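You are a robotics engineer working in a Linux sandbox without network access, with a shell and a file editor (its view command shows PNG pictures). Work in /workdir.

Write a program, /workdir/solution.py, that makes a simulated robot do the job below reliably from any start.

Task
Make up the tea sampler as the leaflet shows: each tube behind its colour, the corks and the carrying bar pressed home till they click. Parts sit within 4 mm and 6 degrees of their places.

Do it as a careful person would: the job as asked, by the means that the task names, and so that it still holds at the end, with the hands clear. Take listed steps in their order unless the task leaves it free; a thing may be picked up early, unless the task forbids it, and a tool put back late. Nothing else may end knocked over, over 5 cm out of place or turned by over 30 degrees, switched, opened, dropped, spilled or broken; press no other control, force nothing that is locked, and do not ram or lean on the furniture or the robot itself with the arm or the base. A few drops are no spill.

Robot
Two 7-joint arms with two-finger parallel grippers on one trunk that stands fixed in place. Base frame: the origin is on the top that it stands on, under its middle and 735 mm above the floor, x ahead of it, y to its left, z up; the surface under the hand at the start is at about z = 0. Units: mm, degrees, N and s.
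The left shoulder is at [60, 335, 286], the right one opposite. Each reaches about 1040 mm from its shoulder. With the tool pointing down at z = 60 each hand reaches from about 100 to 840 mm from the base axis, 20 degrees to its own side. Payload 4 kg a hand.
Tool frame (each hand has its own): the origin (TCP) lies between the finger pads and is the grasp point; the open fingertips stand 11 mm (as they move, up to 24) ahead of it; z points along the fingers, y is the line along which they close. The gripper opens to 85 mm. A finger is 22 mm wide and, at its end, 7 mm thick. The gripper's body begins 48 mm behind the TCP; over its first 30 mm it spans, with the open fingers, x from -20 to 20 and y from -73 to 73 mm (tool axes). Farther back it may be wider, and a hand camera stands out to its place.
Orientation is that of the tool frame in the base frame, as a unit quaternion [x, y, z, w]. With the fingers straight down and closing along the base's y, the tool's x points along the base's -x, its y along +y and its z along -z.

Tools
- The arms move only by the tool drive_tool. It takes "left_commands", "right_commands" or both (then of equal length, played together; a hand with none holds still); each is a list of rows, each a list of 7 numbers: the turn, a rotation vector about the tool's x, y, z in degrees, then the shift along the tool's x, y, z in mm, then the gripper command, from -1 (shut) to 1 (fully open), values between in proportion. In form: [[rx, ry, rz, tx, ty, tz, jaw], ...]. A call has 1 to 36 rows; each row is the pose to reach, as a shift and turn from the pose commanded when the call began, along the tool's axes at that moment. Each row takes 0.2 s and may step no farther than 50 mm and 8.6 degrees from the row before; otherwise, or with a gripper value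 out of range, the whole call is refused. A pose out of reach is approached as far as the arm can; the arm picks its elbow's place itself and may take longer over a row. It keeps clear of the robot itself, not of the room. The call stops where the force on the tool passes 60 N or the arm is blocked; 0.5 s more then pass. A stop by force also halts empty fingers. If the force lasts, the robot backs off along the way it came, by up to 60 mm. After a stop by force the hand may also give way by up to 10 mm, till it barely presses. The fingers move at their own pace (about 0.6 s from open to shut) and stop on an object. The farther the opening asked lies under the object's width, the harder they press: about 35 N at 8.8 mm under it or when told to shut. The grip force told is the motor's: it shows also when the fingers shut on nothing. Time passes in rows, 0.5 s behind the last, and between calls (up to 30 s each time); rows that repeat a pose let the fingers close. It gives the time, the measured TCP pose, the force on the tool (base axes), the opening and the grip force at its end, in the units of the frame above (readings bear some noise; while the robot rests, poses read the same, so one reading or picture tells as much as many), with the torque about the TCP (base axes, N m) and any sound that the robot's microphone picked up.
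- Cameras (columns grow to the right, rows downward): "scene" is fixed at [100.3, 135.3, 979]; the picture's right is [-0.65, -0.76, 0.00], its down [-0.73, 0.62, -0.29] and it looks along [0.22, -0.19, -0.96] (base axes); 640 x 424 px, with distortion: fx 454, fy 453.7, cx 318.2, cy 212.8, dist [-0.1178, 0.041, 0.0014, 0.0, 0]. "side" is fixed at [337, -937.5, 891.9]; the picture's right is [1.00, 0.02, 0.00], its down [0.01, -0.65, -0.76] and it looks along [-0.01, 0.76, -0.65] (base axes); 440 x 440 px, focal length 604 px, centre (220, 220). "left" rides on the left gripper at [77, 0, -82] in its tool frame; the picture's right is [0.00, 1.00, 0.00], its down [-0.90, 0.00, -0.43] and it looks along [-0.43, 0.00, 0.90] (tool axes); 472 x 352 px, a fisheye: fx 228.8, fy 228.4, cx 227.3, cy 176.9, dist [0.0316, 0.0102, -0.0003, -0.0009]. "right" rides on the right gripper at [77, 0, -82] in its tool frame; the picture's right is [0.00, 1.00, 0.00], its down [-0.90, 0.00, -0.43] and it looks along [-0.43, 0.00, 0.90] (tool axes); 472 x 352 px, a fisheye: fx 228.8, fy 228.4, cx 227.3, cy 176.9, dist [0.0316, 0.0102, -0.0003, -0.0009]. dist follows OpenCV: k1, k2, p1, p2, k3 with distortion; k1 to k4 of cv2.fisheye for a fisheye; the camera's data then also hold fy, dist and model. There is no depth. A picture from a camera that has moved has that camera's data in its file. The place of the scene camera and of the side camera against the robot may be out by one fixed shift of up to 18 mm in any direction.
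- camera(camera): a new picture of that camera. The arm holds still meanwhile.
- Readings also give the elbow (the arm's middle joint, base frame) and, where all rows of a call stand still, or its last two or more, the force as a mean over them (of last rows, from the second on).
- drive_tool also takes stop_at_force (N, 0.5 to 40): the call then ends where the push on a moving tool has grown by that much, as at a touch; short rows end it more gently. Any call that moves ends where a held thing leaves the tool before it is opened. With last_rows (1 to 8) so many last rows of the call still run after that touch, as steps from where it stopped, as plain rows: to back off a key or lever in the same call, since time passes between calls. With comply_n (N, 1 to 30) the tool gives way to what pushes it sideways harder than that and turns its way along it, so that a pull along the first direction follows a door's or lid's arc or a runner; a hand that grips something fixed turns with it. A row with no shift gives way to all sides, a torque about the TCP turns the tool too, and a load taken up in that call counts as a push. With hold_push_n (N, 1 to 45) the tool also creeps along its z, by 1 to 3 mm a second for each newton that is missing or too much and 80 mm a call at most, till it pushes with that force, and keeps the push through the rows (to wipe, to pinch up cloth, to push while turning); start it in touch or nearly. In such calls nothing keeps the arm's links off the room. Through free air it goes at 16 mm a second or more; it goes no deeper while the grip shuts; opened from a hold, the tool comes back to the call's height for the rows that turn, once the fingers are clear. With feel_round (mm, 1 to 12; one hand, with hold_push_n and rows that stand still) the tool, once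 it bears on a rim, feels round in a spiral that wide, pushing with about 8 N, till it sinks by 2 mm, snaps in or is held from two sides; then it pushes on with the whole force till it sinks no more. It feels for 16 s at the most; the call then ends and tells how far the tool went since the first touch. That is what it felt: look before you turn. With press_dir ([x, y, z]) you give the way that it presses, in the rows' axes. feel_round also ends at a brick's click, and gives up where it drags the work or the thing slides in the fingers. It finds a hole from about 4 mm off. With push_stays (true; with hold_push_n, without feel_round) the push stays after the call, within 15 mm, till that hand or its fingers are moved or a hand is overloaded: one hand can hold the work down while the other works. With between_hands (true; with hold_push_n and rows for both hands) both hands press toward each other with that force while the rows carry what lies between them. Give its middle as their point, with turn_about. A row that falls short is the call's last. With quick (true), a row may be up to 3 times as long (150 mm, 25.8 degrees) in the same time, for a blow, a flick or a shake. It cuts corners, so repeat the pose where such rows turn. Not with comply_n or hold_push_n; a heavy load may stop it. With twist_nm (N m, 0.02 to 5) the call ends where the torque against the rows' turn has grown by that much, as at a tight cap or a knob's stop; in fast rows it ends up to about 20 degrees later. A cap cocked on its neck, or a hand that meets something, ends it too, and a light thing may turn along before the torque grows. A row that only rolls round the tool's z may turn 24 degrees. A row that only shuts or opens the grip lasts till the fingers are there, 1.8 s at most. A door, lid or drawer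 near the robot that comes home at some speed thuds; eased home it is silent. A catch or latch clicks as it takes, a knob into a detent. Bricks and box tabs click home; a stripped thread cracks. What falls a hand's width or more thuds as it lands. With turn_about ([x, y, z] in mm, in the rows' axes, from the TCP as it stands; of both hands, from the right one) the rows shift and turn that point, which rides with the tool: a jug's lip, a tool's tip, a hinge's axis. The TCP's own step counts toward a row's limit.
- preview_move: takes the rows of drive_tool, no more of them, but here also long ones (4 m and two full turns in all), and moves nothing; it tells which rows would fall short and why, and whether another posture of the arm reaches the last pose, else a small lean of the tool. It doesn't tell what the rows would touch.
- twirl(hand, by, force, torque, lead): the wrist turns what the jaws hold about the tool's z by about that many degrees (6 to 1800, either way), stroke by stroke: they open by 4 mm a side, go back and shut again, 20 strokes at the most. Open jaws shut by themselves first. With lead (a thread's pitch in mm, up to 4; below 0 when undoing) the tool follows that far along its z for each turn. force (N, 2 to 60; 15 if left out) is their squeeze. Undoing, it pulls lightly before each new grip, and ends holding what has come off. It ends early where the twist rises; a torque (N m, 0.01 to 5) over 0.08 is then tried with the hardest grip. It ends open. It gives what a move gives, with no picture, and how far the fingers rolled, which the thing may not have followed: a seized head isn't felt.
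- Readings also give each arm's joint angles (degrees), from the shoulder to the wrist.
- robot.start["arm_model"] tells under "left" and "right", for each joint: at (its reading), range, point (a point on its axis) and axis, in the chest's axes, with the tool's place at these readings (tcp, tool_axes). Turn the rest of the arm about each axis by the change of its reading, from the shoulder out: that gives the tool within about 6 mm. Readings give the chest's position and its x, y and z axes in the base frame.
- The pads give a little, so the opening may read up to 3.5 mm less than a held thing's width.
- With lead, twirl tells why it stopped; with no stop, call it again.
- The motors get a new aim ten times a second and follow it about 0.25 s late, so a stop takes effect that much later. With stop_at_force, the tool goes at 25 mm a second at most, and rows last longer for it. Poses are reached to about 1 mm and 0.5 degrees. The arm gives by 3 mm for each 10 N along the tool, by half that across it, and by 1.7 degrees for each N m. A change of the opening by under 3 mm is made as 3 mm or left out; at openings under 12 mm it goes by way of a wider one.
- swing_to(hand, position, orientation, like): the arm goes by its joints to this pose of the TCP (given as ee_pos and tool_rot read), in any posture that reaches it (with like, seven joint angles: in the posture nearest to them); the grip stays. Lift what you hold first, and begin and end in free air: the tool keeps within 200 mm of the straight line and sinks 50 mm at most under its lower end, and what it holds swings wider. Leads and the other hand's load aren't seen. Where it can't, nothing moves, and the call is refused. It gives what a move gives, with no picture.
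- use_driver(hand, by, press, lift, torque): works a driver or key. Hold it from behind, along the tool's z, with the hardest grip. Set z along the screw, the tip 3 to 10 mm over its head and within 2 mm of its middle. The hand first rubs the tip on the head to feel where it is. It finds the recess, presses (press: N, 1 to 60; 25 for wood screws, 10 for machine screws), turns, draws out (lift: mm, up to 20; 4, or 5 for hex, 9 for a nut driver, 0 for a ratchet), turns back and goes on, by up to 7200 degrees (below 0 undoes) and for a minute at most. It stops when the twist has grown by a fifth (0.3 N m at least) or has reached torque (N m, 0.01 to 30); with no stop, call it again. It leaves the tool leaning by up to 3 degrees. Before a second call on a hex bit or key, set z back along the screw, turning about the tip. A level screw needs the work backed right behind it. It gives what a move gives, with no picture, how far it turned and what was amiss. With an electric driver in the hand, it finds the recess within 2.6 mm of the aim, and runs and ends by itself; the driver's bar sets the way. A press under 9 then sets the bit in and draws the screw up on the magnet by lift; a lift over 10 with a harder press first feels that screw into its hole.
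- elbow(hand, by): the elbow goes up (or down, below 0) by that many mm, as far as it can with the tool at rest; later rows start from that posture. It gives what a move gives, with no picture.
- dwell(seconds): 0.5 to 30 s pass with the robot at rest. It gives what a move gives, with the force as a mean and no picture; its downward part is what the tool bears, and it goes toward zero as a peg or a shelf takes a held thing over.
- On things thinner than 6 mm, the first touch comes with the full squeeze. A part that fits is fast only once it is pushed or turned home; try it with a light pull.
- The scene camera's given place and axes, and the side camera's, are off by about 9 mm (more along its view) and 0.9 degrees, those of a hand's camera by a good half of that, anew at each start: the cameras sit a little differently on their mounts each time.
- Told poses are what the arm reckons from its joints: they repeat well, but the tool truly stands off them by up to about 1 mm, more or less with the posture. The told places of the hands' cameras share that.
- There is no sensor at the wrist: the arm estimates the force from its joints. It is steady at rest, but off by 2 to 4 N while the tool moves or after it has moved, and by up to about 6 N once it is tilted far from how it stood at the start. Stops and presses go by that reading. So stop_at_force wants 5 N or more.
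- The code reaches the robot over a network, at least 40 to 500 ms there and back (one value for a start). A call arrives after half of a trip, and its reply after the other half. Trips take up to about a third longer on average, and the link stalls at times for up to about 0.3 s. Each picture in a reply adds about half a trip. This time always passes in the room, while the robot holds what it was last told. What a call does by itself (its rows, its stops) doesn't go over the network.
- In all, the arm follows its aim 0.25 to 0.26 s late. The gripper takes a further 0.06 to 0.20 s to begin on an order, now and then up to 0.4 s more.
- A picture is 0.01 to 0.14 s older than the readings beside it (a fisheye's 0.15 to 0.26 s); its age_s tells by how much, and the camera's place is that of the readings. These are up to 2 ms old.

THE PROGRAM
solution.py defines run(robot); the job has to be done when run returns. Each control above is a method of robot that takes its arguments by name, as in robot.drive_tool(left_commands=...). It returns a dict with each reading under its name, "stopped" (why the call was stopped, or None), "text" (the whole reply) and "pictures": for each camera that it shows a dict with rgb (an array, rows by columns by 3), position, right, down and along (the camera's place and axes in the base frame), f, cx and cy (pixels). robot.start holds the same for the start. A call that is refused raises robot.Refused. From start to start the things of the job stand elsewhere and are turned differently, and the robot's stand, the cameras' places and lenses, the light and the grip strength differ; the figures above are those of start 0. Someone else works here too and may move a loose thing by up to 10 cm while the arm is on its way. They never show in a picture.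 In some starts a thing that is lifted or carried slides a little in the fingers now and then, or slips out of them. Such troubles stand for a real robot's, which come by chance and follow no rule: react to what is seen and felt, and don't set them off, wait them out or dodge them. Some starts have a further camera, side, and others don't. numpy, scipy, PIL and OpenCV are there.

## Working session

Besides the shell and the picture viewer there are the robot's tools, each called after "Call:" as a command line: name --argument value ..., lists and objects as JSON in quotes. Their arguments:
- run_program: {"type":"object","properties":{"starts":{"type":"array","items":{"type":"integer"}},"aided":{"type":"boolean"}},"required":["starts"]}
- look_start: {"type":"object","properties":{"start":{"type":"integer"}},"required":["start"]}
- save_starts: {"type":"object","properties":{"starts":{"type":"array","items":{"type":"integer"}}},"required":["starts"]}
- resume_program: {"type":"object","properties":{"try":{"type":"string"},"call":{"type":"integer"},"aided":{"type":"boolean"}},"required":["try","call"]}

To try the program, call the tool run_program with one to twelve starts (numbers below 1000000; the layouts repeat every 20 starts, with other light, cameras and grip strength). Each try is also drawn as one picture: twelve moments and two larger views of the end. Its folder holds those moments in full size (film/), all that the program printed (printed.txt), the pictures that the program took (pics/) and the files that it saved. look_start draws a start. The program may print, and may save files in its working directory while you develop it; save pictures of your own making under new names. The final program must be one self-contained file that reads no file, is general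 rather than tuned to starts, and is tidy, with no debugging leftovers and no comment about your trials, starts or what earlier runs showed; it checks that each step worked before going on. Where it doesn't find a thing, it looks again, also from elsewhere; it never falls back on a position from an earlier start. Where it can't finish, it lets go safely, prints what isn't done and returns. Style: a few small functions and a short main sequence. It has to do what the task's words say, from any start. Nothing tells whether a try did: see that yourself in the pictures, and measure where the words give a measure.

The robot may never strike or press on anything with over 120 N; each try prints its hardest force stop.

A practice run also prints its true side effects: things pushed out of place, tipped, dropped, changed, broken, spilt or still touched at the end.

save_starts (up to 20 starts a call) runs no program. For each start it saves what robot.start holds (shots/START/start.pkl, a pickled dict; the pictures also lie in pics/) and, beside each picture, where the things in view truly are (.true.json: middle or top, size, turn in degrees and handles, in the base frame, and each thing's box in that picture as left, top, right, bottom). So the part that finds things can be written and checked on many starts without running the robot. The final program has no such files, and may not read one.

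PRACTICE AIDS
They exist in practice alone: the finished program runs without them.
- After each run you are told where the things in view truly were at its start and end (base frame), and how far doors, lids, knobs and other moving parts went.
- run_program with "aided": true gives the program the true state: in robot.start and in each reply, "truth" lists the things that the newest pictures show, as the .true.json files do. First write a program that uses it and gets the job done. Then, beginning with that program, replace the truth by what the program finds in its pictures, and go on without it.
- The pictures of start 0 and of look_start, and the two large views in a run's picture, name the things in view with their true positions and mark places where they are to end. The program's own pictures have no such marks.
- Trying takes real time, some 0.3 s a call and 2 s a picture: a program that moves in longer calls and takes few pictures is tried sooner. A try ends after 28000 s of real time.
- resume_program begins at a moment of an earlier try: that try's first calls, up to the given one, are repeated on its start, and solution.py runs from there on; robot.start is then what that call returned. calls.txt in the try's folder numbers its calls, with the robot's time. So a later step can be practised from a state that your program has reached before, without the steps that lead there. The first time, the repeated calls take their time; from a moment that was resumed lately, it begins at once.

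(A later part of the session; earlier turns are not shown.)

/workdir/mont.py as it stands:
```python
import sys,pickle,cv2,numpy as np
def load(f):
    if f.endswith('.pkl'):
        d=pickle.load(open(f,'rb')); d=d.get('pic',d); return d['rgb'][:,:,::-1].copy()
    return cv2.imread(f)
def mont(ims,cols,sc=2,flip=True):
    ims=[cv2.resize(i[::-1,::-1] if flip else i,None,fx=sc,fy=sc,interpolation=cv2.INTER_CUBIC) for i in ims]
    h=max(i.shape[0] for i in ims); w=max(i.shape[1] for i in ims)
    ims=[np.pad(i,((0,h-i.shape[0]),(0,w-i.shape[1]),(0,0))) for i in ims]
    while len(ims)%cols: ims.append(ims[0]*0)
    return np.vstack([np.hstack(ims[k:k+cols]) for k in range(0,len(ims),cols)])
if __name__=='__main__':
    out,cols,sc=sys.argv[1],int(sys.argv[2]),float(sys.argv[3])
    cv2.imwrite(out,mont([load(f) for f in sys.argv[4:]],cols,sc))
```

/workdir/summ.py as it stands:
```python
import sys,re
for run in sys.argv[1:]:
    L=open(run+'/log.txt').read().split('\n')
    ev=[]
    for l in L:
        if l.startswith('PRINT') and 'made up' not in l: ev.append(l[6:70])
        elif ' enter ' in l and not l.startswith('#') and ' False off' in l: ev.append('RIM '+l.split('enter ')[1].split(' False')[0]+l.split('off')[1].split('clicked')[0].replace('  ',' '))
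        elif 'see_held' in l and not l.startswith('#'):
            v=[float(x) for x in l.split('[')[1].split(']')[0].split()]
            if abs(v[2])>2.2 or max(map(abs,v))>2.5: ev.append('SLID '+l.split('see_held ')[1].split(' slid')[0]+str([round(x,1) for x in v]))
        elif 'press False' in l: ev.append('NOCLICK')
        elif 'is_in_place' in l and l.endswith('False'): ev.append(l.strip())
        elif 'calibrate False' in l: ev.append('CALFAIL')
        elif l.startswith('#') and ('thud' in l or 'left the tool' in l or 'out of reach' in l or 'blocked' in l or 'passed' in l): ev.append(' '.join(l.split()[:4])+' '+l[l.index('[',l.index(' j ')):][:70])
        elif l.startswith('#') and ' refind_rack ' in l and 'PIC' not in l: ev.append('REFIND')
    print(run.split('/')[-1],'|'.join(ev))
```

```bash
cd /workdir && python3 summ.py runs/019*; sed -n 28,75p runs/019_start17/log.txt | cut -c1-250; python3 mont.py v/a.png 3 1.4 runs/019_start17/01[1-6]*.pkl; grep -B14 -A3 "none is in" runs/019_start2/log.txt | grep -v "^#" | cut -c1-220
```

```text
019_start16 
019_start17 #35 63.0 r line_up ['heard: thud', 'stopped in row 5 (right hand): the held thing left th|hole plate: it slipped from the fingers|is_in_place hole plate 0 False|hole plate: the fingers didn't get down to it|hole plate: the fingers didn't get down to it|hole plate: the fingers didn't get down to it|hole plate: the fingers didn't get down to it|hole plate: the fingers didn't get down to it|Stopped (no success with the hole plate). Not done: hole plate, 
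019_start2 cork: none is in sight|SLID carrying bar[0.8, -0.0, -2.6, 0.2, 0.0, 0.1]
019_start4 SLID carrying bar[0.3, -0.0, -3.5, -0.2, -0.0, 0.0]
019_start6 
019_start9 #202 300.7 r press ['right hand out of reach, approached as far as the arm can: row 3 (ro|SLID cork[0.2, -0.0, -2.4, 0.0, -0.0, 0.0]|SLID carrying bar[-0.0, -0.0, -5.1, 0.1, -0.0, -0.1]
#20 PIC 007_r_calibrate
    locate labels_outline [420.46 -54.    31.88   0.24  -0.29  -0.17] score 0.92 d [ 2.83  1.34 -1.12  0.24 -0.29 -0.37] 
#21 43.3 r calibrate   [418.2, -55.8, 199.7] F [-0.2, 0.7, 0.2] w 85.2 0.1 el [ 263 -288  652] j 14 30 -36 94 19 63 35 
#22 PIC 008_r_calibrate
    locate labels_outline [420.6  -53.88  31.57   0.14   0.02  -0.21] score 0.91 d [ 2.97  1.47 -1.43  0.14  0.02 -0.41] 
    calibrate True rack [419.7  -53.67  33.     0.     0.    -0.08] mount [-0.92  0.89 -1.13  0.12  0.03 -0.14]
#23 46.9 r find   [379.6, -53.4, 240.0] F [0.4, -0.8, -1.3] w 85.2 0.1 el [ 283 -338  643] j 0 33 -64 95 30 72 110 
#24 PIC 009_r_find
#25 50.2 r find   [379.7, -53.6, 240.0] F [0.4, -0.3, 0.3] w 85.2 0.1 el [ 225 -298  671] j 13 24 -39 95 16 67 33 
#26 PIC 010_r_find
    search (310,-54):0.79 (308,-12):0.56 (310,-97):0.55 (310,-141):0.48
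    choose_grip turn -90 tilt -0 reach 379
#27 53.0 r inspect   [309.8, -53.3, 200.2] F [0.7, 0.3, 0.3] w 53.2 0.0 el [ 201 -293  680] j 17 21 -40 108 16 57 26 
#28 PIC 011_r_inspect
#29 54.8 r inspect   [309.6, -28.4, 79.6] F [0.4, -0.4, 0.8] w 53.2 0.1 el [ 275 -224  632] j 28 35 -32 114 29 39 12 
#30 PIC 012_r_inspect
    locate plate_outline [309.93 -53.31  26.55   1.06  -0.04  -0.05] score 0.82 d [ 0.24  0.22  1.55  1.06 -0.04  0.03] TRUE hole plate d [-1.07  0.69  1.55] yaw -90.0 tilt 0
#31 56.4 r pick   [309.6, -53.3, 61.7] F [0.9, 0.1, -1.1] w 53.2 0.0 el [ 280 -228  630] j 26 36 -30 118 31 34 12 
#32 58.4 r pick  {'stop_at_force': 8} [309.8, -52.9, 35.5] F [0.0, 0.1, 0.9] w 53.2 0.2 el [ 291 -209  616] j 29 39 -26 119 34 30 9 
#33 60.3 r pick   [309.8, -53.0, 35.5] F [-0.3, 0.1, 1.4] w 44.0 37.6 el [ 291 -209  616] j 29 39 -26 119 34 30 9 
#34 61.5 r pick   [310.1, -53.2, 65.8] F [0.2, 0.5, -1.2] w 44.0 37.9 el [ 278 -231  632] j 26 35 -30 118 30 35 12 
    pick hole plate held [ 0.27  0.   -8.95  0.25  0.13 90.11]
#35 63.0 r line_up   [309.8, -53.5, 200.4] F [0.1, -0.3, 0.2] w 0.0 25.4 el [ 203 -296  680] j 16 21 -41 108 16 57 25 ['heard: thud', 'stopped in row 5 (right hand): the held thing left the tool; the commanded pose is now the measured one']
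PRINT hole plate: it slipped from the fingers
#36 64.5 r is_in_place swing_to  [309.6, -53.7, 200.5] F [0.0, -0.2, -0.2] w 0.0 30.3 el [ 177 -277  687] j 27 18 -26 108 9 56 32 
#37 65.9 r is_in_place   [419.8, -53.8, 229.7] F [0.3, 1.0, -0.3] w 0.0 30.3 el [ 230 -270  666] j 21 26 -24 91 11 66 42 
#38 PIC 013_r_is_in_place
    look_at_rack rack [419.5  -53.25  -0.16] share 0.82
    locate plate_outline [417.92 -52.98  75.     0.     0.    -0.16] score 0.09 d [-1.57  0.27  0.    0.    0.    0.  ] TRUE sampler rack d [  4.92   1.02 -74.  ] yaw -90.0 tilt 0
#39 67.2 r is_in_place   [404.8, -33.6, 230.0] F [-0.2, -1.2, 0.0] w 0.0 30.7 el [ 228 -261  666] j 24 26 -24 90 11 66 39 
#40 PIC 014_r_is_in_place
    look_at_rack rack [419.11 -53.5   -0.36] share 0.80
    locate plate_outline [417.29 -50.53  75.     0.     0.    -0.36] score 0.14 d [-1.84  2.96  0.    0.    0.    0.  ] TRUE sampler rack d [  4.29   3.47 -74.  ] yaw -90.0 tilt 0
    is_in_place hole plate 0 False
#41 70.6 r find   [348.3, -102.9, 260.4] F [0.8, 1.1, -0.1] w 85.2 0.0 el [ 177 -337  690] j 0 17 -48 102 13 67 127 
#42 PIC 015_r_find
#43 74.2 r find   [348.7, -102.8, 259.6] F [0.1, 0.9, -0.2] w 85.2 0.1 el [ 152 -314  696] j 14 13 -30 103 7 66 44 
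#44 PIC 016_r_find
    search (338,-53):0.66 (338,-11):0.49 (337,-96):0.44 (422,-52):0.42
    choose_grip turn -90 tilt -0 reach 398
#45 76.8 r inspect   [337.5, -53.1, 199.7] F [-0.1, -0.5, -0.3] w 53.2 0.0 el [ 201 -279  679] j 22 21 -30 105 12 57 32 
#46 PIC 017_r_inspect
#47 78.5 r inspect   [337.3, -27.9, 80.0] F [0.1, -0.6, -0.1] w 53.2 0.1 el [ 267 -213  633] j 31 35 -24 111 21 39 22 
#48 PIC 018_r_inspect
    locate plate_outline [338.24 -54.19  21.18  -0.1    0.02  -0.28] score 0.67 d [ 0.63 -1.2  -3.82 -0.1   0.02  0.09] TRUE hole plate d [-0.76 -0.19 -9.82] yaw -90.0 tilt 19
#49 80.1 r pick   [337.8, -54.8, 58.4] F [-0.1, 0.4, -0.1] w 53.2 0.1 el [ 275 -217  629] j 29 36 -22 115 24 33 22 
#50 81.5 r pick  {'stop_at_force': 8} [339.0, -54.3, 52.6] F [-1.4, -0.9, -1.1] w 53.2 0.0 el [ 278 -213  627] j 30 36 -21 116 24 32 22 ['stopped in row 4 (right hand): touch']
PRINT hole plate: the fingers didn't get down to it
    locate cork_outline [ 292.91 -307.65   35.      0.      0.      0.07] score 0.30 d [-1.97  1.21  0.    0.    0.    0.  ] TRUE cork d [50.91 -2.65  0.  ] yaw 176.0 tilt 0
    choose_grip turn -120 tilt -0 reach 265
    locate cork_outline [ 304.97 -288.89   35.      0.      0.      0.07] score 0.15 d [-4.88  1.95  0.    0.    0.    0.  ] TRUE cork d [62.97 16.11  0.  ] yaw 176.0 tilt 0
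    choose_grip turn -90 tilt -0 reach 289
    locate cork_outline [ 240.07 -120.7    35.      0.      0.      0.07] score 0.21 d [-3.59  4.22  0.    0.    0.    0.  ] TRUE carrying bar d [   0.07 -116.7     1.  ] yaw -90.0 tilt 0
PRINT cork: none is in sight
```

View /workdir/v/a.png

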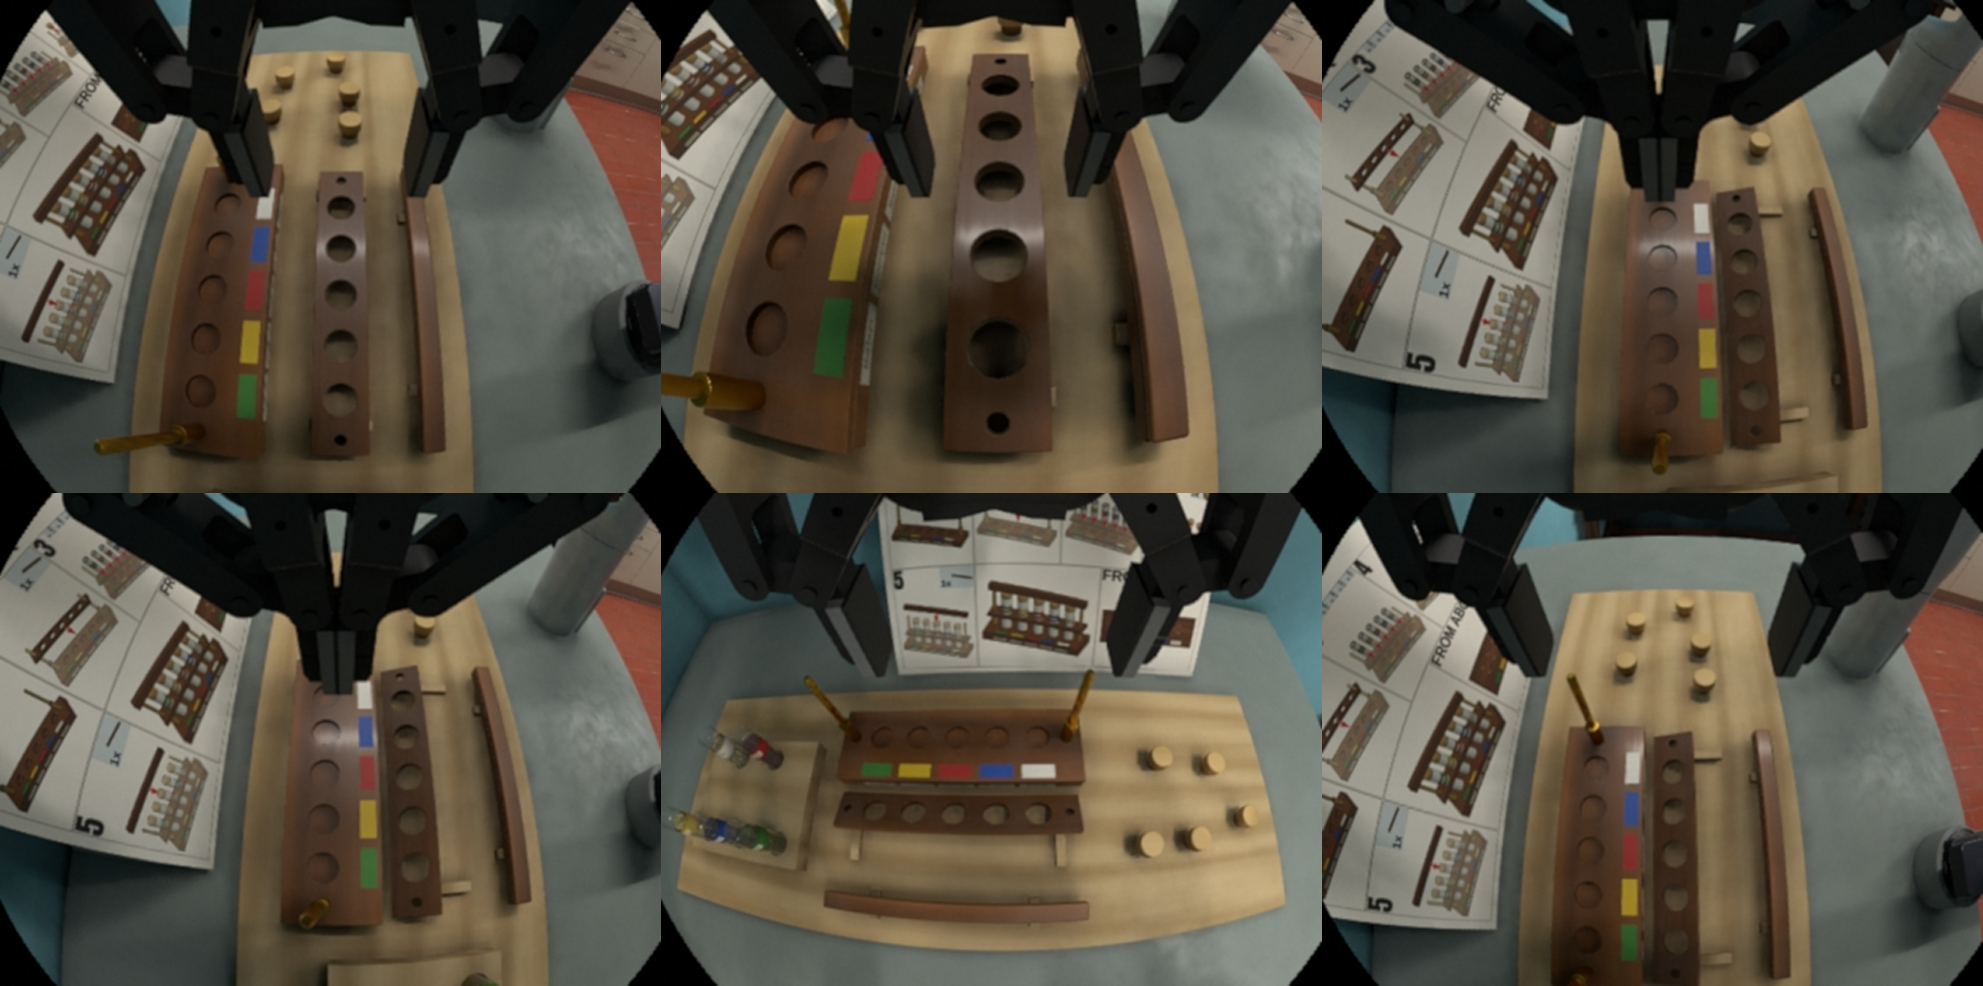

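```bash
cd /workdir && cat src/main.py
```

```text
"""Makes up the tea sampler: hole plate, five tubes, five corks, carrying bar.

Parts are found by matching their outlines to the edges in the hand cameras' pictures. Each
camera is first calibrated on the rack's colour labels. Units are mm, degrees and N.
"""
from collections import namedtuple
from contextlib import suppress
from itertools import product

import cv2
import numpy as np
from scipy import ndimage
from scipy.spatial.transform import Rotation

# The kit. A part's frame lies in the middle of its top, with y along its length; the rack's
# lies in its middle pocket, with the labels toward -x.
BOARD_Z, RACK_Z, POST_TOP_Z = 9.0, 33.0, 149.0
SLOTS = 43.0 * np.arange(-2, 3)
POST_Y, LABEL_X = 118.0, -39.0
FINGER_REACH = 23.0     # the fingertips stand this far beyond the TCP
CLEAR_Z = 200.0         # an empty hand passes over everything at this height
LEAST_REACH = 250.0     # the elbow can't fold the wrist nearer to the shoulder
ELBOW_UP = [0, 20, -30, 90, 10, 75, 145]    # a posture far from the joints' ends


class Setback(Exception):
    """A step didn't work."""


# ---------------------------------------------------------------- poses (4 x 4 matrices)

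def motion(x=0.0, y=0.0, z=0.0, rx=0.0, ry=0.0, rz=0.0):
    pose = np.eye(4)
    pose[:3, :3] = Rotation.from_rotvec([rx, ry, rz], degrees=True).as_matrix()
    pose[:3, 3] = x, y, z
    return pose


def carry(pose, points):
    return np.asarray(points) @ pose[:3, :3].T + pose[:3, 3]


def between(a, b):
    return np.linalg.inv(a) @ b


def change(a, b):
    """The arguments of the motion that leads from one pose to another."""
    step = between(a, b)
    return np.r_[step[:3, 3], Rotation.from_matrix(step[:3, :3]).as_rotvec(degrees=True)]


def heading(pose):
    return np.degrees(np.arctan2(-pose[0, 1], pose[1, 1]))


def level(pose, z, x=0.0, y=0.0, turn=0.0):
    """An upright pose at height z, shifted and turned in the plane of the given one."""
    return motion(*pose[:2, 3], z, rz=heading(pose)) @ motion(x, y, rz=turn)


# ---------------------------------------------------------------- outlines: rows of point and direction

def line(a, b, gap):
    a, b = np.array(a, float), np.array(b, float)
    length = np.linalg.norm(b - a)
    count = max(3, int(length / gap))
    along = (np.arange(count)[:, None] + 1) / (count + 1)
    return np.hstack([a + along * (b - a), np.tile((b - a) / length, (count, 1))])


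def box(x, y, z, width, length, gap_across, gap_along):
    corners = [(x + i * width / 2, y + j * length / 2, z) for i, j in ((1, 1), (-1, 1), (-1, -1), (1, -1))]
    return np.vstack([line(corners[k - 1], corners[k], gap_across if k % 2 else gap_along) for k in range(4)])


def ring(y, z, radius, count):
    a = np.arange(count) * 2 * np.pi / count
    return np.column_stack([radius * np.cos(a), y + radius * np.sin(a), 0 * a + z, -np.sin(a), np.cos(a), 0 * a])


def labels_outline(eye):
    return np.vstack([box(LABEL_X, y, 0, 14.4, 34.4, 3, 3) for y in SLOTS])


def plate_outline(eye):
    return np.vstack([box(0, 0, 0, 44, 260, 6, 6)] + [ring(y, 0, 13.3, 28) for y in SLOTS]
                     + [ring(y, 0, 4.5, 10) for y in (-POST_Y, POST_Y)])


def tube_outline(eye):
    """The two edges of the colour band, as far as they face the eye; from right above, the rim too."""
    band = np.vstack([ring(0, z, 12.7, 40) for z in (-24, -42)])
    facing = ((eye[:2] - band[:, :2]) * band[:, :2]).sum(1) > 0
    return band[facing] if facing.any() else np.vstack([band, ring(0, 0, 12.3, 40)])


def cork_outline(eye):
    return ring(0, -1, 12.9, 36)


def bar_outline(eye):
    return box(0, 0, -1.2, 17.8, 259.2, 1.5, 6)


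# match: the least score that counts as seen. width, opening: of the fingers on it and round it. depth: from top to foot.
# grip: the TCP above the top. rest_z, seat_z: the top as laid out and when home. entry_z: where
# the foot meets its place. area: where to look for it first, from the rack.
Part = namedtuple("Part", "name outline match long clicks width opening depth grip rest_z entry_z seat_z area")
PLATE = Part("hole plate", plate_outline, 0.5, True, False, 44, 53, 8, 9, 25, POST_TOP_Z, 75, (-110, 0))
TUBE = Part("tube", tube_outline, 0.3, False, False, 25, 39, 95, 1, 104, 75, 122, (-80, 260))
CORK = Part("cork", cork_outline, 0.42, False, True, 27, 40, 26, 10, 35, 122, 136, (-80, -265))
BAR = Part("carrying bar", bar_outline, 0.55, True, True, 18, 32, 17, 9, 34, POST_TOP_Z, 155.5, (-170, 0))


# ---------------------------------------------------------------- seeing

def camera_pose(picture):
    pose = motion(*picture["position"])
    pose[:3, :3] = Rotation.from_matrix(np.column_stack([picture[k] for k in ("right", "down", "along")])).as_matrix()
    return pose


class View:
    """A picture from a hand's camera, with the hand's pose and opening at that moment."""

    def __init__(self, picture, hand):
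        self.lens, self.rgb = picture, picture["rgb"].astype(np.float32)
        self.camera, self.mount, self.opening = hand.camera, hand.mount, hand.width
        self.hand = camera_pose(picture) @ np.linalg.inv(hand.camera)
        self.hand[:3, 3] = hand.pose[:3, 3]

    @property
    def pose(self):
        return self.hand @ self.camera @ motion(*self.mount)

    def project(self, points):
        q = carry(np.linalg.inv(self.pose), points)
        off_axis = np.hypot(q[..., 0], q[..., 1]) + 1e-9
        angle = np.arctan2(off_axis, q[..., 2])
        gain = angle * np.polyval([*self.lens["dist"][::-1], 1], angle ** 2) / off_axis
        return np.stack([self.lens["cx"] + self.lens["f"] * gain * q[..., 0],
                         self.lens["cy"] + self.lens["fy"] * gain * q[..., 1]], -1)

    def visible(self, points):
        """Which points lie in the picture and not behind the gripper."""
        pixels = self.project(points)
        seen = np.all((pixels > 5) & (pixels < np.array(self.rgb.shape[1::-1]) - 6), -1)
        seen &= np.linalg.norm(pixels - [self.lens["cx"], self.lens["cy"]], axis=-1) < 1.04 * self.lens["f"]
        eye = between(self.hand, self.pose)[:3, 3]
        rays = carry(np.linalg.inv(self.hand), points) - eye
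        for x in (-12, 0, 12):
            share = (x - eye[0]) / np.maximum(rays[..., 0], 1e-6)
            aside = abs(eye[1] + share * rays[..., 1]) - self.opening / 2
            up = eye[2] + share * rays[..., 2] + 25.5 - 12 * (self.opening / 85) ** 2
            finger = (up > 0) & (aside > -1) & (aside < 11 + 1.2 * np.maximum(up - 20, 0))
            seen &= ~((share < 1) & (finger | (up > 72)))
        return seen

    def colours(self, pixels):
        return np.stack([ndimage.map_coordinates(self.rgb[..., c], [pixels[..., 1], pixels[..., 0]], order=1)
                         for c in range(3)], -1)

    def edge_field(self, grid):
        """Edges on a grid of points, as complex numbers: twice their direction, and of size 1 if clear."""
        flat = cv2.remap(np.log(self.rgb + 25), self.project(grid).astype(np.float32), None, cv2.INTER_LINEAR)
        flat = cv2.GaussianBlur(flat, None, 0.8)
        slope = np.gradient(flat, axis=0) + 1j * np.gradient(flat, axis=1)
        return self.visible(grid) * (slope ** 2).sum(-1) / ((abs(slope) ** 2).sum(-1) + 0.025 ** 2)

    def trace(self, outline, pose, reach):
        """Outline points with an edge within reach, its pixels and normals, and how many were tried."""
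        rows = outline(between(pose, self.pose)[:3, 3])
        rows = rows[self.visible(carry(pose, rows[:, :3]))]
        pixels = self.project(carry(pose, rows[:, :3]))
        along = self.project(carry(pose, rows[:, :3] + 0.1 * rows[:, 3:])) - pixels
        along /= np.linalg.norm(along, axis=1, keepdims=True) + 1e-12
        normal = along[:, ::-1] * [1, -1]
        steps = np.arange(-reach - 1, reach + 1.1, 0.5)
        across = pixels[:, None] + normal[:, None] * steps[:, None]
        profile = np.log(sum(self.colours(across + k * along[:, None]) for k in (-1, 0, 1)) / 3 + 60)
        slope = np.linalg.norm(ndimage.gaussian_filter1d(profile, 1.2, 1, order=1, mode="nearest"), axis=2)
        peak = np.argmax(slope[:, 2:-2], 1) + 2
        a, b, c = (slope[np.arange(len(peak)), peak + k] for k in (-1, 0, 1))
        offset = steps[peak] + 0.25 * (a - c) / np.minimum(a - 2 * b + c, -1e-9)
        found = (b >= a) & (b >= c) & (b > 0.01)
        return rows[found, :3], (pixels + normal * offset[:, None])[found], normal[found], len(rows)


def search(views, outline, around, span, turns=(0,), count=1, cell=1.0):
    """The best places for an outline within span (x, y) of a pose and level with it, with scores."""
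    rows = outline(np.array([0.0, 0.0, 1e4]))
    half = int(np.linalg.norm(rows[:, :2], axis=1).max() / cell) + 2
    xs, ys = (cell * np.arange(-int(s / cell) - half, int(s / cell) + half + 1) for s in span)
    grid = np.stack(np.meshgrid(xs, ys, [0.0], indexing="ij"), -1)[:, :, 0]
    scores = np.zeros((len(turns), len(xs), len(ys)), np.float32)
    for z in np.unique(rows[:, 2]):
        field = sum(view.edge_field(carry(around, grid + [0, 0, z])) for view in views) / len(views)
        layer = rows[rows[:, 2] == z]
        for score, turn in zip(scores, turns):
            spin = np.exp(1j * np.radians(turn))
            spots = (layer[:, 0] + 1j * layer[:, 1]) * spin / cell + half * (1 + 1j)
            kernel = np.zeros((2 * half + 1,) * 2, complex)
            np.add.at(kernel, (np.rint(spots.real).astype(int), np.rint(spots.imag).astype(int)),
                      -((layer[:, 3] + 1j * layer[:, 4]) * spin) ** 2 / len(rows))
            for side in (np.real, np.imag):
                score += cv2.filter2D(np.float32(side(field)), -1, np.float32(side(kernel)))
    scores, grid = scores[:, half:-half, half:-half], grid[half:-half, half:-half]
    places = []
    for _ in range(count):
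        k, i, j = np.unravel_index(np.argmax(scores), scores.shape)
        places.append((around @ motion(*grid[i, j], rz=turns[k]), float(scores[k, i, j])))
        scores[:, np.linalg.norm(grid - grid[i, j], axis=-1) < 22] = -1
    return places


def solve(misfit, start, slack, tolerance):
    """Robust least squares. Each unknown is held to zero within about its slack; no slack fixes it."""
    slack, x = np.array(slack, float), np.array(start, float)
    free = np.flatnonzero(slack)
    hold = slack[free] ** -2.0
    for _ in range(4):
        errors = misfit(x)
        slopes = np.column_stack([(misfit(x + 1e-3 * np.eye(len(x))[k]) - errors) / 1e-3 for k in free])
        weighted = slopes.T / (1 + (errors / tolerance) ** 2)
        x[free] -= np.linalg.solve(weighted @ slopes + np.diag(hold), weighted @ errors + hold * x[free])
    return x


def edge_errors(views, traces, pose):
    return np.concatenate([((view.project(carry(pose, points)) - pixels) * normals).sum(1)
                           for view, (points, pixels, normals, _) in zip(views, traces)])


def refine(views, outline, pose, slack):
    """Fits a pose to the edges, with slack on its own axes. Also gives the share of the outline that fits."""
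    shift = np.zeros(6)
    for reach in (3, 2, 2):
        traces = [view.trace(outline, pose @ motion(*shift), reach) for view in views]
        shift = solve(lambda x: edge_errors(views, traces, pose @ motion(*x)), shift, slack, reach / 5)
    pose = pose @ motion(*shift)
    return pose, np.sum(abs(edge_errors(views, traces, pose)) < 0.7) / max(30, sum(trace[3] for trace in traces))


def locate(views, outline, around, span, slack, turns=(0,), lifts=(0,), cell=1.0):
    """The outline's exact pose near a guess, and its score."""
    places = [search(views, outline, around @ motion(z=lift), span, turns, cell=cell)[0] for lift in lifts]
    pose, score = max(places, key=lambda place: place[1])
    return refine(views, outline, pose, slack)[0], score


def tints(view, points):
    """Colours apart from their brightness."""
    logs = np.log(view.colours(view.project(points)) + 12)
    return logs - logs.mean(-1, keepdims=True)


def slot_by_colour(view, tube, label_tints):
    """The slot whose label has the colour of the tube's band, or None."""
    eye = between(tube, view.pose)[:2, 3]
    band = np.vstack([ring(0, z, 12.7, 40)[:, :3] for z in (-29, -33, -37)])
    band = band[band[:, :2] @ eye > 0.7 * 12.7 * np.linalg.norm(eye)]
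    gaps = np.percentile(np.linalg.norm(tints(view, carry(tube, band))[:, None] - label_tints, axis=2), 35, axis=0)
    return SLOTS[np.argmin(gaps)] if gaps.min() < 0.3 else None


# ---------------------------------------------------------------- moving

class Hand:
    """One arm. In its poses the wrist lies toward z, the camera toward -x, and the fingers close along y."""

    TOOL = motion(ry=180)

    def __init__(self, robot, side, turn):
        self.robot, self.side, self.turn = robot, side, turn
        self.reply = robot.start
        self.aim, self.adrift, self.opening, self.posture = self.pose, True, 85.0, ELBOW_UP
        self.camera = between(self.pose, camera_pose(robot.start["pictures"][side]))
        self.mount = np.zeros(6)
        arm = robot.start["arm_model"][side]
        self.shoulder = np.add(robot.start["chest position"], arm["point"][1])
        self.wrist = [0, 0, np.linalg.norm(np.subtract(arm["tcp"], arm["point"][5]))]
        self.rack = self.label_tints = self.held_width = self.taken_at = None
        self.clicked = False

    @property
    def pose(self):
        tool = motion(*self.reply[self.side + "_ee_pos"])
        tool[:3, :3] = Rotation.from_quat(self.reply[self.side + "_tool_rot"]).as_matrix()
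        return tool @ self.TOOL

    @property
    def joints(self):
        return list(self.reply[self.side + "_joint angles"])

    @property
    def width(self):
        return self.reply[self.side + "_grip_width"]

    def reach(self, pose):
        return np.linalg.norm(carry(pose, self.wrist) - self.shoulder)

    def call(self, control, **arguments):
        try:
            return getattr(self.robot, control)(**arguments)
        except self.robot.Refused as refusal:
            raise Setback(f"{control} was refused: {refusal}")

    def look(self):
        return View(self.call("camera", camera=self.side)["pictures"][self.side], self)

    def move(self, goal=None, opening=None, step=40.0, rest=1, **guard):
        """Goes straight to a pose. With a guard it may end at a touch; else it has to arrive."""
        goal = self.aim if goal is None else goal
        if opening is not None:
            self.opening, self.held_width = opening, None
        way = np.roll(change(self.aim @ self.TOOL, goal @ self.TOOL), 3)
        count = int(np.ceil(max(1, np.linalg.norm(way[:3]) / 7.5, np.linalg.norm(way[3:]) / step)))
        rows = [[*(way * min(1, k / count)).tolist(), self.opening / 42.5 - 1] for k in range(1, count + rest + 1)]
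        self.reply = self.call("drive_tool", **{self.side + "_commands": rows}, **guard)
        self.clicked |= any(word in self.reply["text"].partition("heard:")[2] for word in ("snap", "click"))
< truncated lines 323-341 >
... self.call("swing_to", hand=self.side, position=tool[:3, 3].tolist(),
                               orientation=Rotation.from_matrix(tool[:3, :3]).as_quat().tolist(),
                               like=self.joints if self.held_width else self.posture)
        self.aim, self.adrift = goal, False

    def rise(self, z):
        """Goes straight up. After a touch the arm's aim is uncertain, so up there it is set anew."""
        if self.aim[2, 3] < z - 2:
            self.move(motion(z=z - self.aim[2, 3]) @ self.aim)
        if self.adrift:
            self.swing(motion(z=max(0, z - self.aim[2, 3])) @ self.aim)

    def travel(self, goal, opening=None, clear=CLEAR_Z):
        """Goes to a pose by way of a height that is clear of the kit."""
        self.rise(clear)
        self.move(motion(z=max(0, clear - goal[2, 3])) @ goal, opening)
        if goal[2, 3] < clear - 2:
            self.move(goal)

    def park(self):
        self.travel(level(self.rack, 300, 0, 300 * np.sign(self.turn)))
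        self.adrift = True


# ---------------------------------------------------------------- finding things

def sight_rack(view, around, span):
    """The rack's rough pose, or None."""
    rack, score = locate([view], labels_outline, level(around, RACK_Z), span, [9, 9, 0, 0, 0, 3],
                         turns=range(-45, 46, 3), cell=2.0)
    return rack if score > 0.76 else None


def find_rack(left, right):
    """Looks at the pictures from the start, then from further places."""
    ahead = motion(400)
    for hand in (left, right):
        rack = sight_rack(View(hand.robot.start["pictures"][hand.side], hand), ahead, (250, 350))
        if rack is not None:
            return rack
    for x, y in ((330, 130), (250, 200), (420, 200)):
        for hand in (left, right):
            hand.travel(motion(x, y * np.sign(hand.turn), 360), clear=300)
        for hand in (left, right):
            rack = sight_rack(hand.look(), ahead, (250, 350))
            if rack is not None:
                return rack
    raise Setback("the rack can't be seen")


def calibrate(hand):
    """Fits the camera's mount and the rack's pose to views of the labels from several sides."""
    views, racks, s = [], [], np.sign(hand.turn)
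    for x, y, z, turn in ((-20, 40, 280, 0), (-30, 110, 200, 0), (-30, -70, 200, 0), (-30, 0, 200, -45),
                          (-30, 0, 200, 45), (-110, 0, 200, 90), (0, 0, 200, 90)):
        hand.travel(level(hand.rack, z, x, s * y, s * turn), opening=85)
        view = hand.look()
        rack, score = locate([view], labels_outline, hand.rack, (30, 30), [9, 9, 9, 1, 1, 3],
                             turns=(-2, 0, 2), lifts=(-12, -4, 4, 12), cell=1.5)
        if score < 0.76:
            return False
        views.append(view)
        racks.append(rack)

    def misfit(x):
        hand.mount[:] = x[6:]
        return edge_errors(views, traces, hand.rack @ motion(*x[:6]))

    x = np.r_[np.zeros(6), hand.mount]
    for tolerance in (20, 1, 0.4):
        traces = [view.trace(labels_outline, rack, 2) for view, rack in zip(views, racks)]
        x = solve(misfit, x, [50, 50, 0, 0, 0, 10, 10, 10, 10, 1, 1, 1], tolerance)
        racks = [hand.rack @ motion(*x[:6])] * len(views)
    fits = np.mean(abs(misfit(x)) < 1) > 0.8
    hand.rack, hand.posture = racks[0], hand.joints
    hand.label_tints = np.array([np.median([tints(view, carry(hand.rack, box(LABEL_X, y, 0, 7, 24, 2, 2)[:, :3]))
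                                            for view in views], axis=(0, 1)) for y in SLOTS])
    return fits


def refind_rack(hand, clear=CLEAR_Z):
    for x, y in ((-130, 0), (20, 60), (-60, -60)):
        goal = hand.aim.copy()
        goal[:3, 3] = level(hand.rack, 320, x, y)[:3, 3]
        hand.travel(goal, clear=clear)
        rack = sight_rack(hand.look(), hand.rack, (150, 150))
        if rack is not None:
            hand.rack = rack
            return
    raise Setback("the rack can't be seen")


def look_at_rack(hand, spot, clear=CLEAR_Z):
    """Takes a picture from a pose in the rack's frame, and brings the rack's pose up to date with it."""
    for _ in range(2):
        hand.travel(level(hand.rack, 0) @ spot, clear=clear)
        view = hand.look()
        rack, share = refine([view], labels_outline, hand.rack, [3, 3, 0, 0, 0, 0.3])
        if share > 0.6:
            hand.rack = rack
            return view
        refind_rack(hand, clear)
    raise Setback("the rack's labels don't show")


def prepare(hand, rack):
    hand.rack = rack
    for _ in range(3):
        if calibrate(hand):
            return
        refind_rack(hand)
    raise Setback(f"the {hand.side} camera can't be calibrated")


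def on_rack(pose, rack):
    x, y = between(rack, pose)[:2, 3]
    return abs(x + 8) < 45 and abs(y) < 140


def find(hand, part, attempt):
    """All loose parts of a kind, the clearest first. Each further attempt looks from elsewhere."""
    area = level(hand.rack, part.rest_z, *part.area)
    x, y, z = ((70, 0, 240), (40, -50, 260), (100, 50, 280))[attempt % 3]
    views = []
    for turn in (0, hand.turn):
        hand.travel(level(area, z, x, y, turn), opening=85)
        views.append(hand.look())
    if part.long:
        places = search(views, part.outline, area, (130, 140), np.arange(-60, 61, 1.5), 4, cell=1.5)
    else:
        places = search(views, part.outline, area, (160, 170), count=12)
    return [pose for pose, score in places if score > 0.85 * part.match and not on_rack(pose, hand.rack)]


# ---------------------------------------------------------------- handling the parts

def room_for_hand(hand, grasp, others):
    """How far the fingers stay from other corks, and the camera and the gripper from the rack."""
    fingers = carry(grasp, [(x, y, -15) for x in (-8, 0, 8) for y in (-25, 25)])
    gaps = [np.linalg.norm(fingers[:, :2] - other[:2, 3], axis=1).min() - 20 for other in others]
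    bulk = carry(between(hand.rack, grasp), [(-77, 0, 82), (0, -35, 60), (0, 35, 60), (0, 0, 110)])
    return min(*gaps, 6, np.hypot(bulk[:, 0], np.maximum(abs(bulk[:, 1]) - POST_Y, 0)).min() - 45)


def choose_grip(hand, part, pose, others, attempt):
    """The hand's turn and tilt on a part: as upright as the arm's reach and the neighbours allow."""
    def cost(grip):
        turn, tilt = grip
        grasp = grasp_of(part, pose, motion(rz=turn) @ motion(ry=tilt))
        crowding = -4 * room_for_hand(hand, grasp, others) if part is CORK else 0
        return abs(tilt) + abs(turn - hand.turn) / 6 + 5 * max(0, LEAST_REACH - hand.reach(grasp)) + crowding

    if part is CORK:
        grips = product(range(-120, 31, 30), range(0, 26, 5))
    else:
        grips = product((hand.turn,) if part.long else (90, 75, 60), (0,) if part.long else range(-20, 21, 5))
    grips = sorted(grips, key=cost)
    turns = list(dict.fromkeys(turn for turn, _ in grips))
    turn, tilt = next(grip for grip in grips if grip[0] == turns[attempt % 3 if part is CORK else 0])
    return motion(rz=turn) @ motion(ry=tilt)


def grasp_of(part, pose, grip):
    return level(pose, max(pose[2, 3] + part.grip, BOARD_Z + FINGER_REACH)) @ grip


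def inspect(hand, part, pose, grip):
    """Looks at a part from just above it. Gives its exact pose, or None if it isn't there, and the picture."""
    if part.long:
        views = []
        for y, z in ((0, CLEAR_Z), (25, pose[2, 3] + 55)):
            hand.travel(level(pose, z, 0, y) @ grip, part.opening, clear=z)
            views.append(hand.look())
        pose, score = locate(views, part.outline, pose, (10, 10), [5, 5, 3, 1, 0.2, 2], range(-2, 3), (0, -4, -8))
    else:
        back = -0.25 * carry(grip, hand.wrist)
        hand.travel(motion(z=40) @ grasp_of(part, pose @ motion(*back[:2]), grip), part.opening)
        views = [hand.look()]
        pose, score = locate(views, part.outline, pose, (4, 4), [5, 5, 0, 0, 0, 0])
    return pose if score > part.match else None, views[-1]


def pick(hand, part, pose, grip):
    """Grips and lifts a part. Gives its pose in the hand, with the fingers closing along its x."""
    grasp = grasp_of(part, pose, grip)
    hand.move(motion(z=26) @ grasp)
    hand.move(grasp, step=5, stop_at_force=8)
    if hand.pose[2, 3] > grasp[2, 3] + 4:
        raise Setback("the fingers didn't get down to it")
    hand.move(opening=0)
    if not -4.5 < hand.width - part.width < 3:
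        hand.move(opening=part.opening)
        raise Setback("the fingers missed it")
    held = between(hand.pose, level(pose, pose[2, 3], turn=heading(grip) - hand.turn if part is CORK else 0))
    held[1, 3] = 0
    hand.held_width, hand.taken_at = hand.width, grasp
    hand.move(motion(z=30) @ hand.aim, step=15)
    return held


def carrying_height(part):
    return max(CLEAR_Z, POST_TOP_Z + 18 + part.depth + part.grip)


def see_held(view, part, held):
    """The part's pose in the hand, as it may have slid."""
    along = 3 if part is PLATE else 0
    pose, _ = locate([view], part.outline, view.hand @ held, (2 * part.long, 2 * along),
                     [1, along, 3, 2 * part.long, 0, part.long], lifts=range(2, -13, -2))
    return between(view.hand, pose)


def line_up(hand, part, held, slot):
    """Sees the part and the rack in one picture. Gives the part's pose in the hand."""
    z = max(CLEAR_Z - part.grip, part.entry_z + 20 + part.depth)
    spot = motion(-130 if part is PLATE else 0, slot, z) @ np.linalg.inv(held)
    return see_held(look_at_rack(hand, spot, carrying_height(part)), part, held)


def enter(hand, part, held, place):
    """Sets the held part's foot gently into the hole at a place. Tells whether it went in."""
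    mouth = level(place, part.entry_z + part.depth) @ np.linalg.inv(held)
    hand.rise(mouth[2, 3] + 10)
    hand.move(motion(z=hand.aim[2, 3] - mouth[2, 3]) @ mouth)
    hand.move(motion(z=9) @ mouth, step=5, stop_at_force=8)
    if not hand.adrift:
        hand.move(motion(z=-5) @ mouth, step=0.8, stop_at_force=5)
    if hand.adrift and part.long:
        held = see_held(hand.look(), part, held)
        if abs((hand.pose @ held)[2, 3] - part.entry_z - part.depth) < 3:
            hand.push(10, feel_round=4)
    return (hand.pose @ held)[2, 3] < part.entry_z + part.depth - 3


def insert(hand, part, held, slot):
    """Lowers the held part to its seat. Where it lands on the rim, it tries again a little beside."""
    for x, y in ((0, 0), (0, -1.5), (0, 1.5), (-1.5, 0), (1.5, 0), (0, -3), (0, 3)):
        held = line_up(hand, part, held, slot)
        if enter(hand, part, held, level(hand.rack, 0, x, slot + y)):
            hand.move(motion(z=part.seat_z - 8 - (hand.aim @ held)[2, 3]) @ hand.aim, step=4, stop_at_force=8)
            if (hand.pose @ held)[2, 3] > part.seat_z + 3:
                held = see_held(hand.look(), part, held)
            if (hand.pose @ held)[2, 3] < part.seat_z + 4:
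                return
    raise Setback("it doesn't go in")


def press(hand):
    """Pushes harder and harder till it clicks."""
    for force in (12, 18, 24, 30, 38):
        if not hand.clicked:
            hand.push(force)
    return hand.clicked


def is_in_place(hand, part, slot):
    """Whether the part shows in its place, from above or else from a second side."""
    for x, y in ((0, 0), (-15, -20 * np.sign(hand.turn))):
        view = look_at_rack(hand, motion(x, slot + y, CLEAR_Z + 30 * part.long, rz=hand.turn))
        place = level(hand.rack, part.seat_z, 0, slot)
        pose, score = locate([view], part.outline, place, (2, 2), [1, 1, 0, 0, 0, 0])
        if part is TUBE:
            if slot_by_colour(view, pose, hand.label_tints) == slot:
                return True
        elif score > 0.9 * part.match:
            return True
    return False


def tamp(hand, part, slot):
    """Presses a part that lies in its place with the shut fingers. Tells whether it clicked."""
    top = level(hand.rack, part.seat_z + FINGER_REACH, 0, slot, hand.turn)
    hand.travel(motion(z=20) @ top, opening=0)
    hand.move(motion(z=-6) @ top, step=3, stop_at_force=8)
    return press(hand)


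def put_back(hand, part):
    """Sets a part that is still held down where it was taken."""
    if hand.held_width:
        hand.travel(motion(z=30) @ hand.taken_at, clear=carrying_height(part))
        hand.move(motion(z=-3) @ hand.taken_at, step=4, stop_at_force=8)
        hand.move(opening=part.opening, rest=2)


def fetch(hand, part, free, attempt):
    """Finds and lifts a part of a kind. Gives its pose in the hand and the free slot that it belongs in."""
    found = find(hand, part, attempt)
    for guess in found[:3]:
        grip = choose_grip(hand, part, guess, [other for other in found[:len(free)] if other is not guess], attempt)
        pose, view = inspect(hand, part, guess, grip)
        if pose is not None:
            slot = slot_by_colour(view, pose, hand.label_tints) if part is TUBE else free[0]
            if slot in free:
                return pick(hand, part, pose, grip), slot
    raise Setback("none is in sight")


def fit_one(hand, part, free, attempt):
    """One attempt at one part. Gives the slot that it is home in, or None."""
    slot, hand.clicked = None, False
    try:
        held, slot = fetch(hand, part, free, attempt)
        insert(hand, part, held, slot)
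        if part.clicks:
            press(hand)
        hand.move(opening=part.opening + 3, rest=2)
    except Setback as setback:
        print(f"{part.name}: {setback}")
        with suppress(Setback):
            put_back(hand, part)
    if slot is None or not is_in_place(hand, part, slot):
        return None
    if part.clicks and not (hand.clicked or tamp(hand, part, slot)):
        print(f"{part.name}: pressed in, but no click was heard")
    return slot


def fit_all(hand, part, slots):
    free = list(slots)
    while free:
        attempts = (fit_one(hand, part, free, attempt) for attempt in range(6))
        slot = next((slot for slot in attempts if slot is not None), None)
        if slot is None:
            raise Setback(f"no success with the {part.name}")
        free.remove(slot)


def run(robot):
    left, right = Hand(robot, "left", 90), Hand(robot, "right", -90)
    to_do = [(right, PLATE, [0]), (left, TUBE, SLOTS), (right, CORK, SLOTS), (right, BAR, [0])]
    try:
        left.rise(360)
        right.rise(360)
        left.rack = right.rack = find_rack(left, right)
        left.park()
        while to_do:
            hand, part, slots = to_do[0]
            if hand.label_tints is None:
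                prepare(hand, right.rack)
            fit_all(hand, part, slots)
            to_do.pop(0)
            if not to_do or to_do[0][0] is not hand:
                hand.park()
        print("The tea sampler is made up.")
    except Setback as setback:
        print(f"Stopped ({setback}). Not done: {', '.join(part.name for _, part, _ in to_do)}.")
        for hand in (left, right):
            with suppress(Setback):
                hand.rise(300)
```

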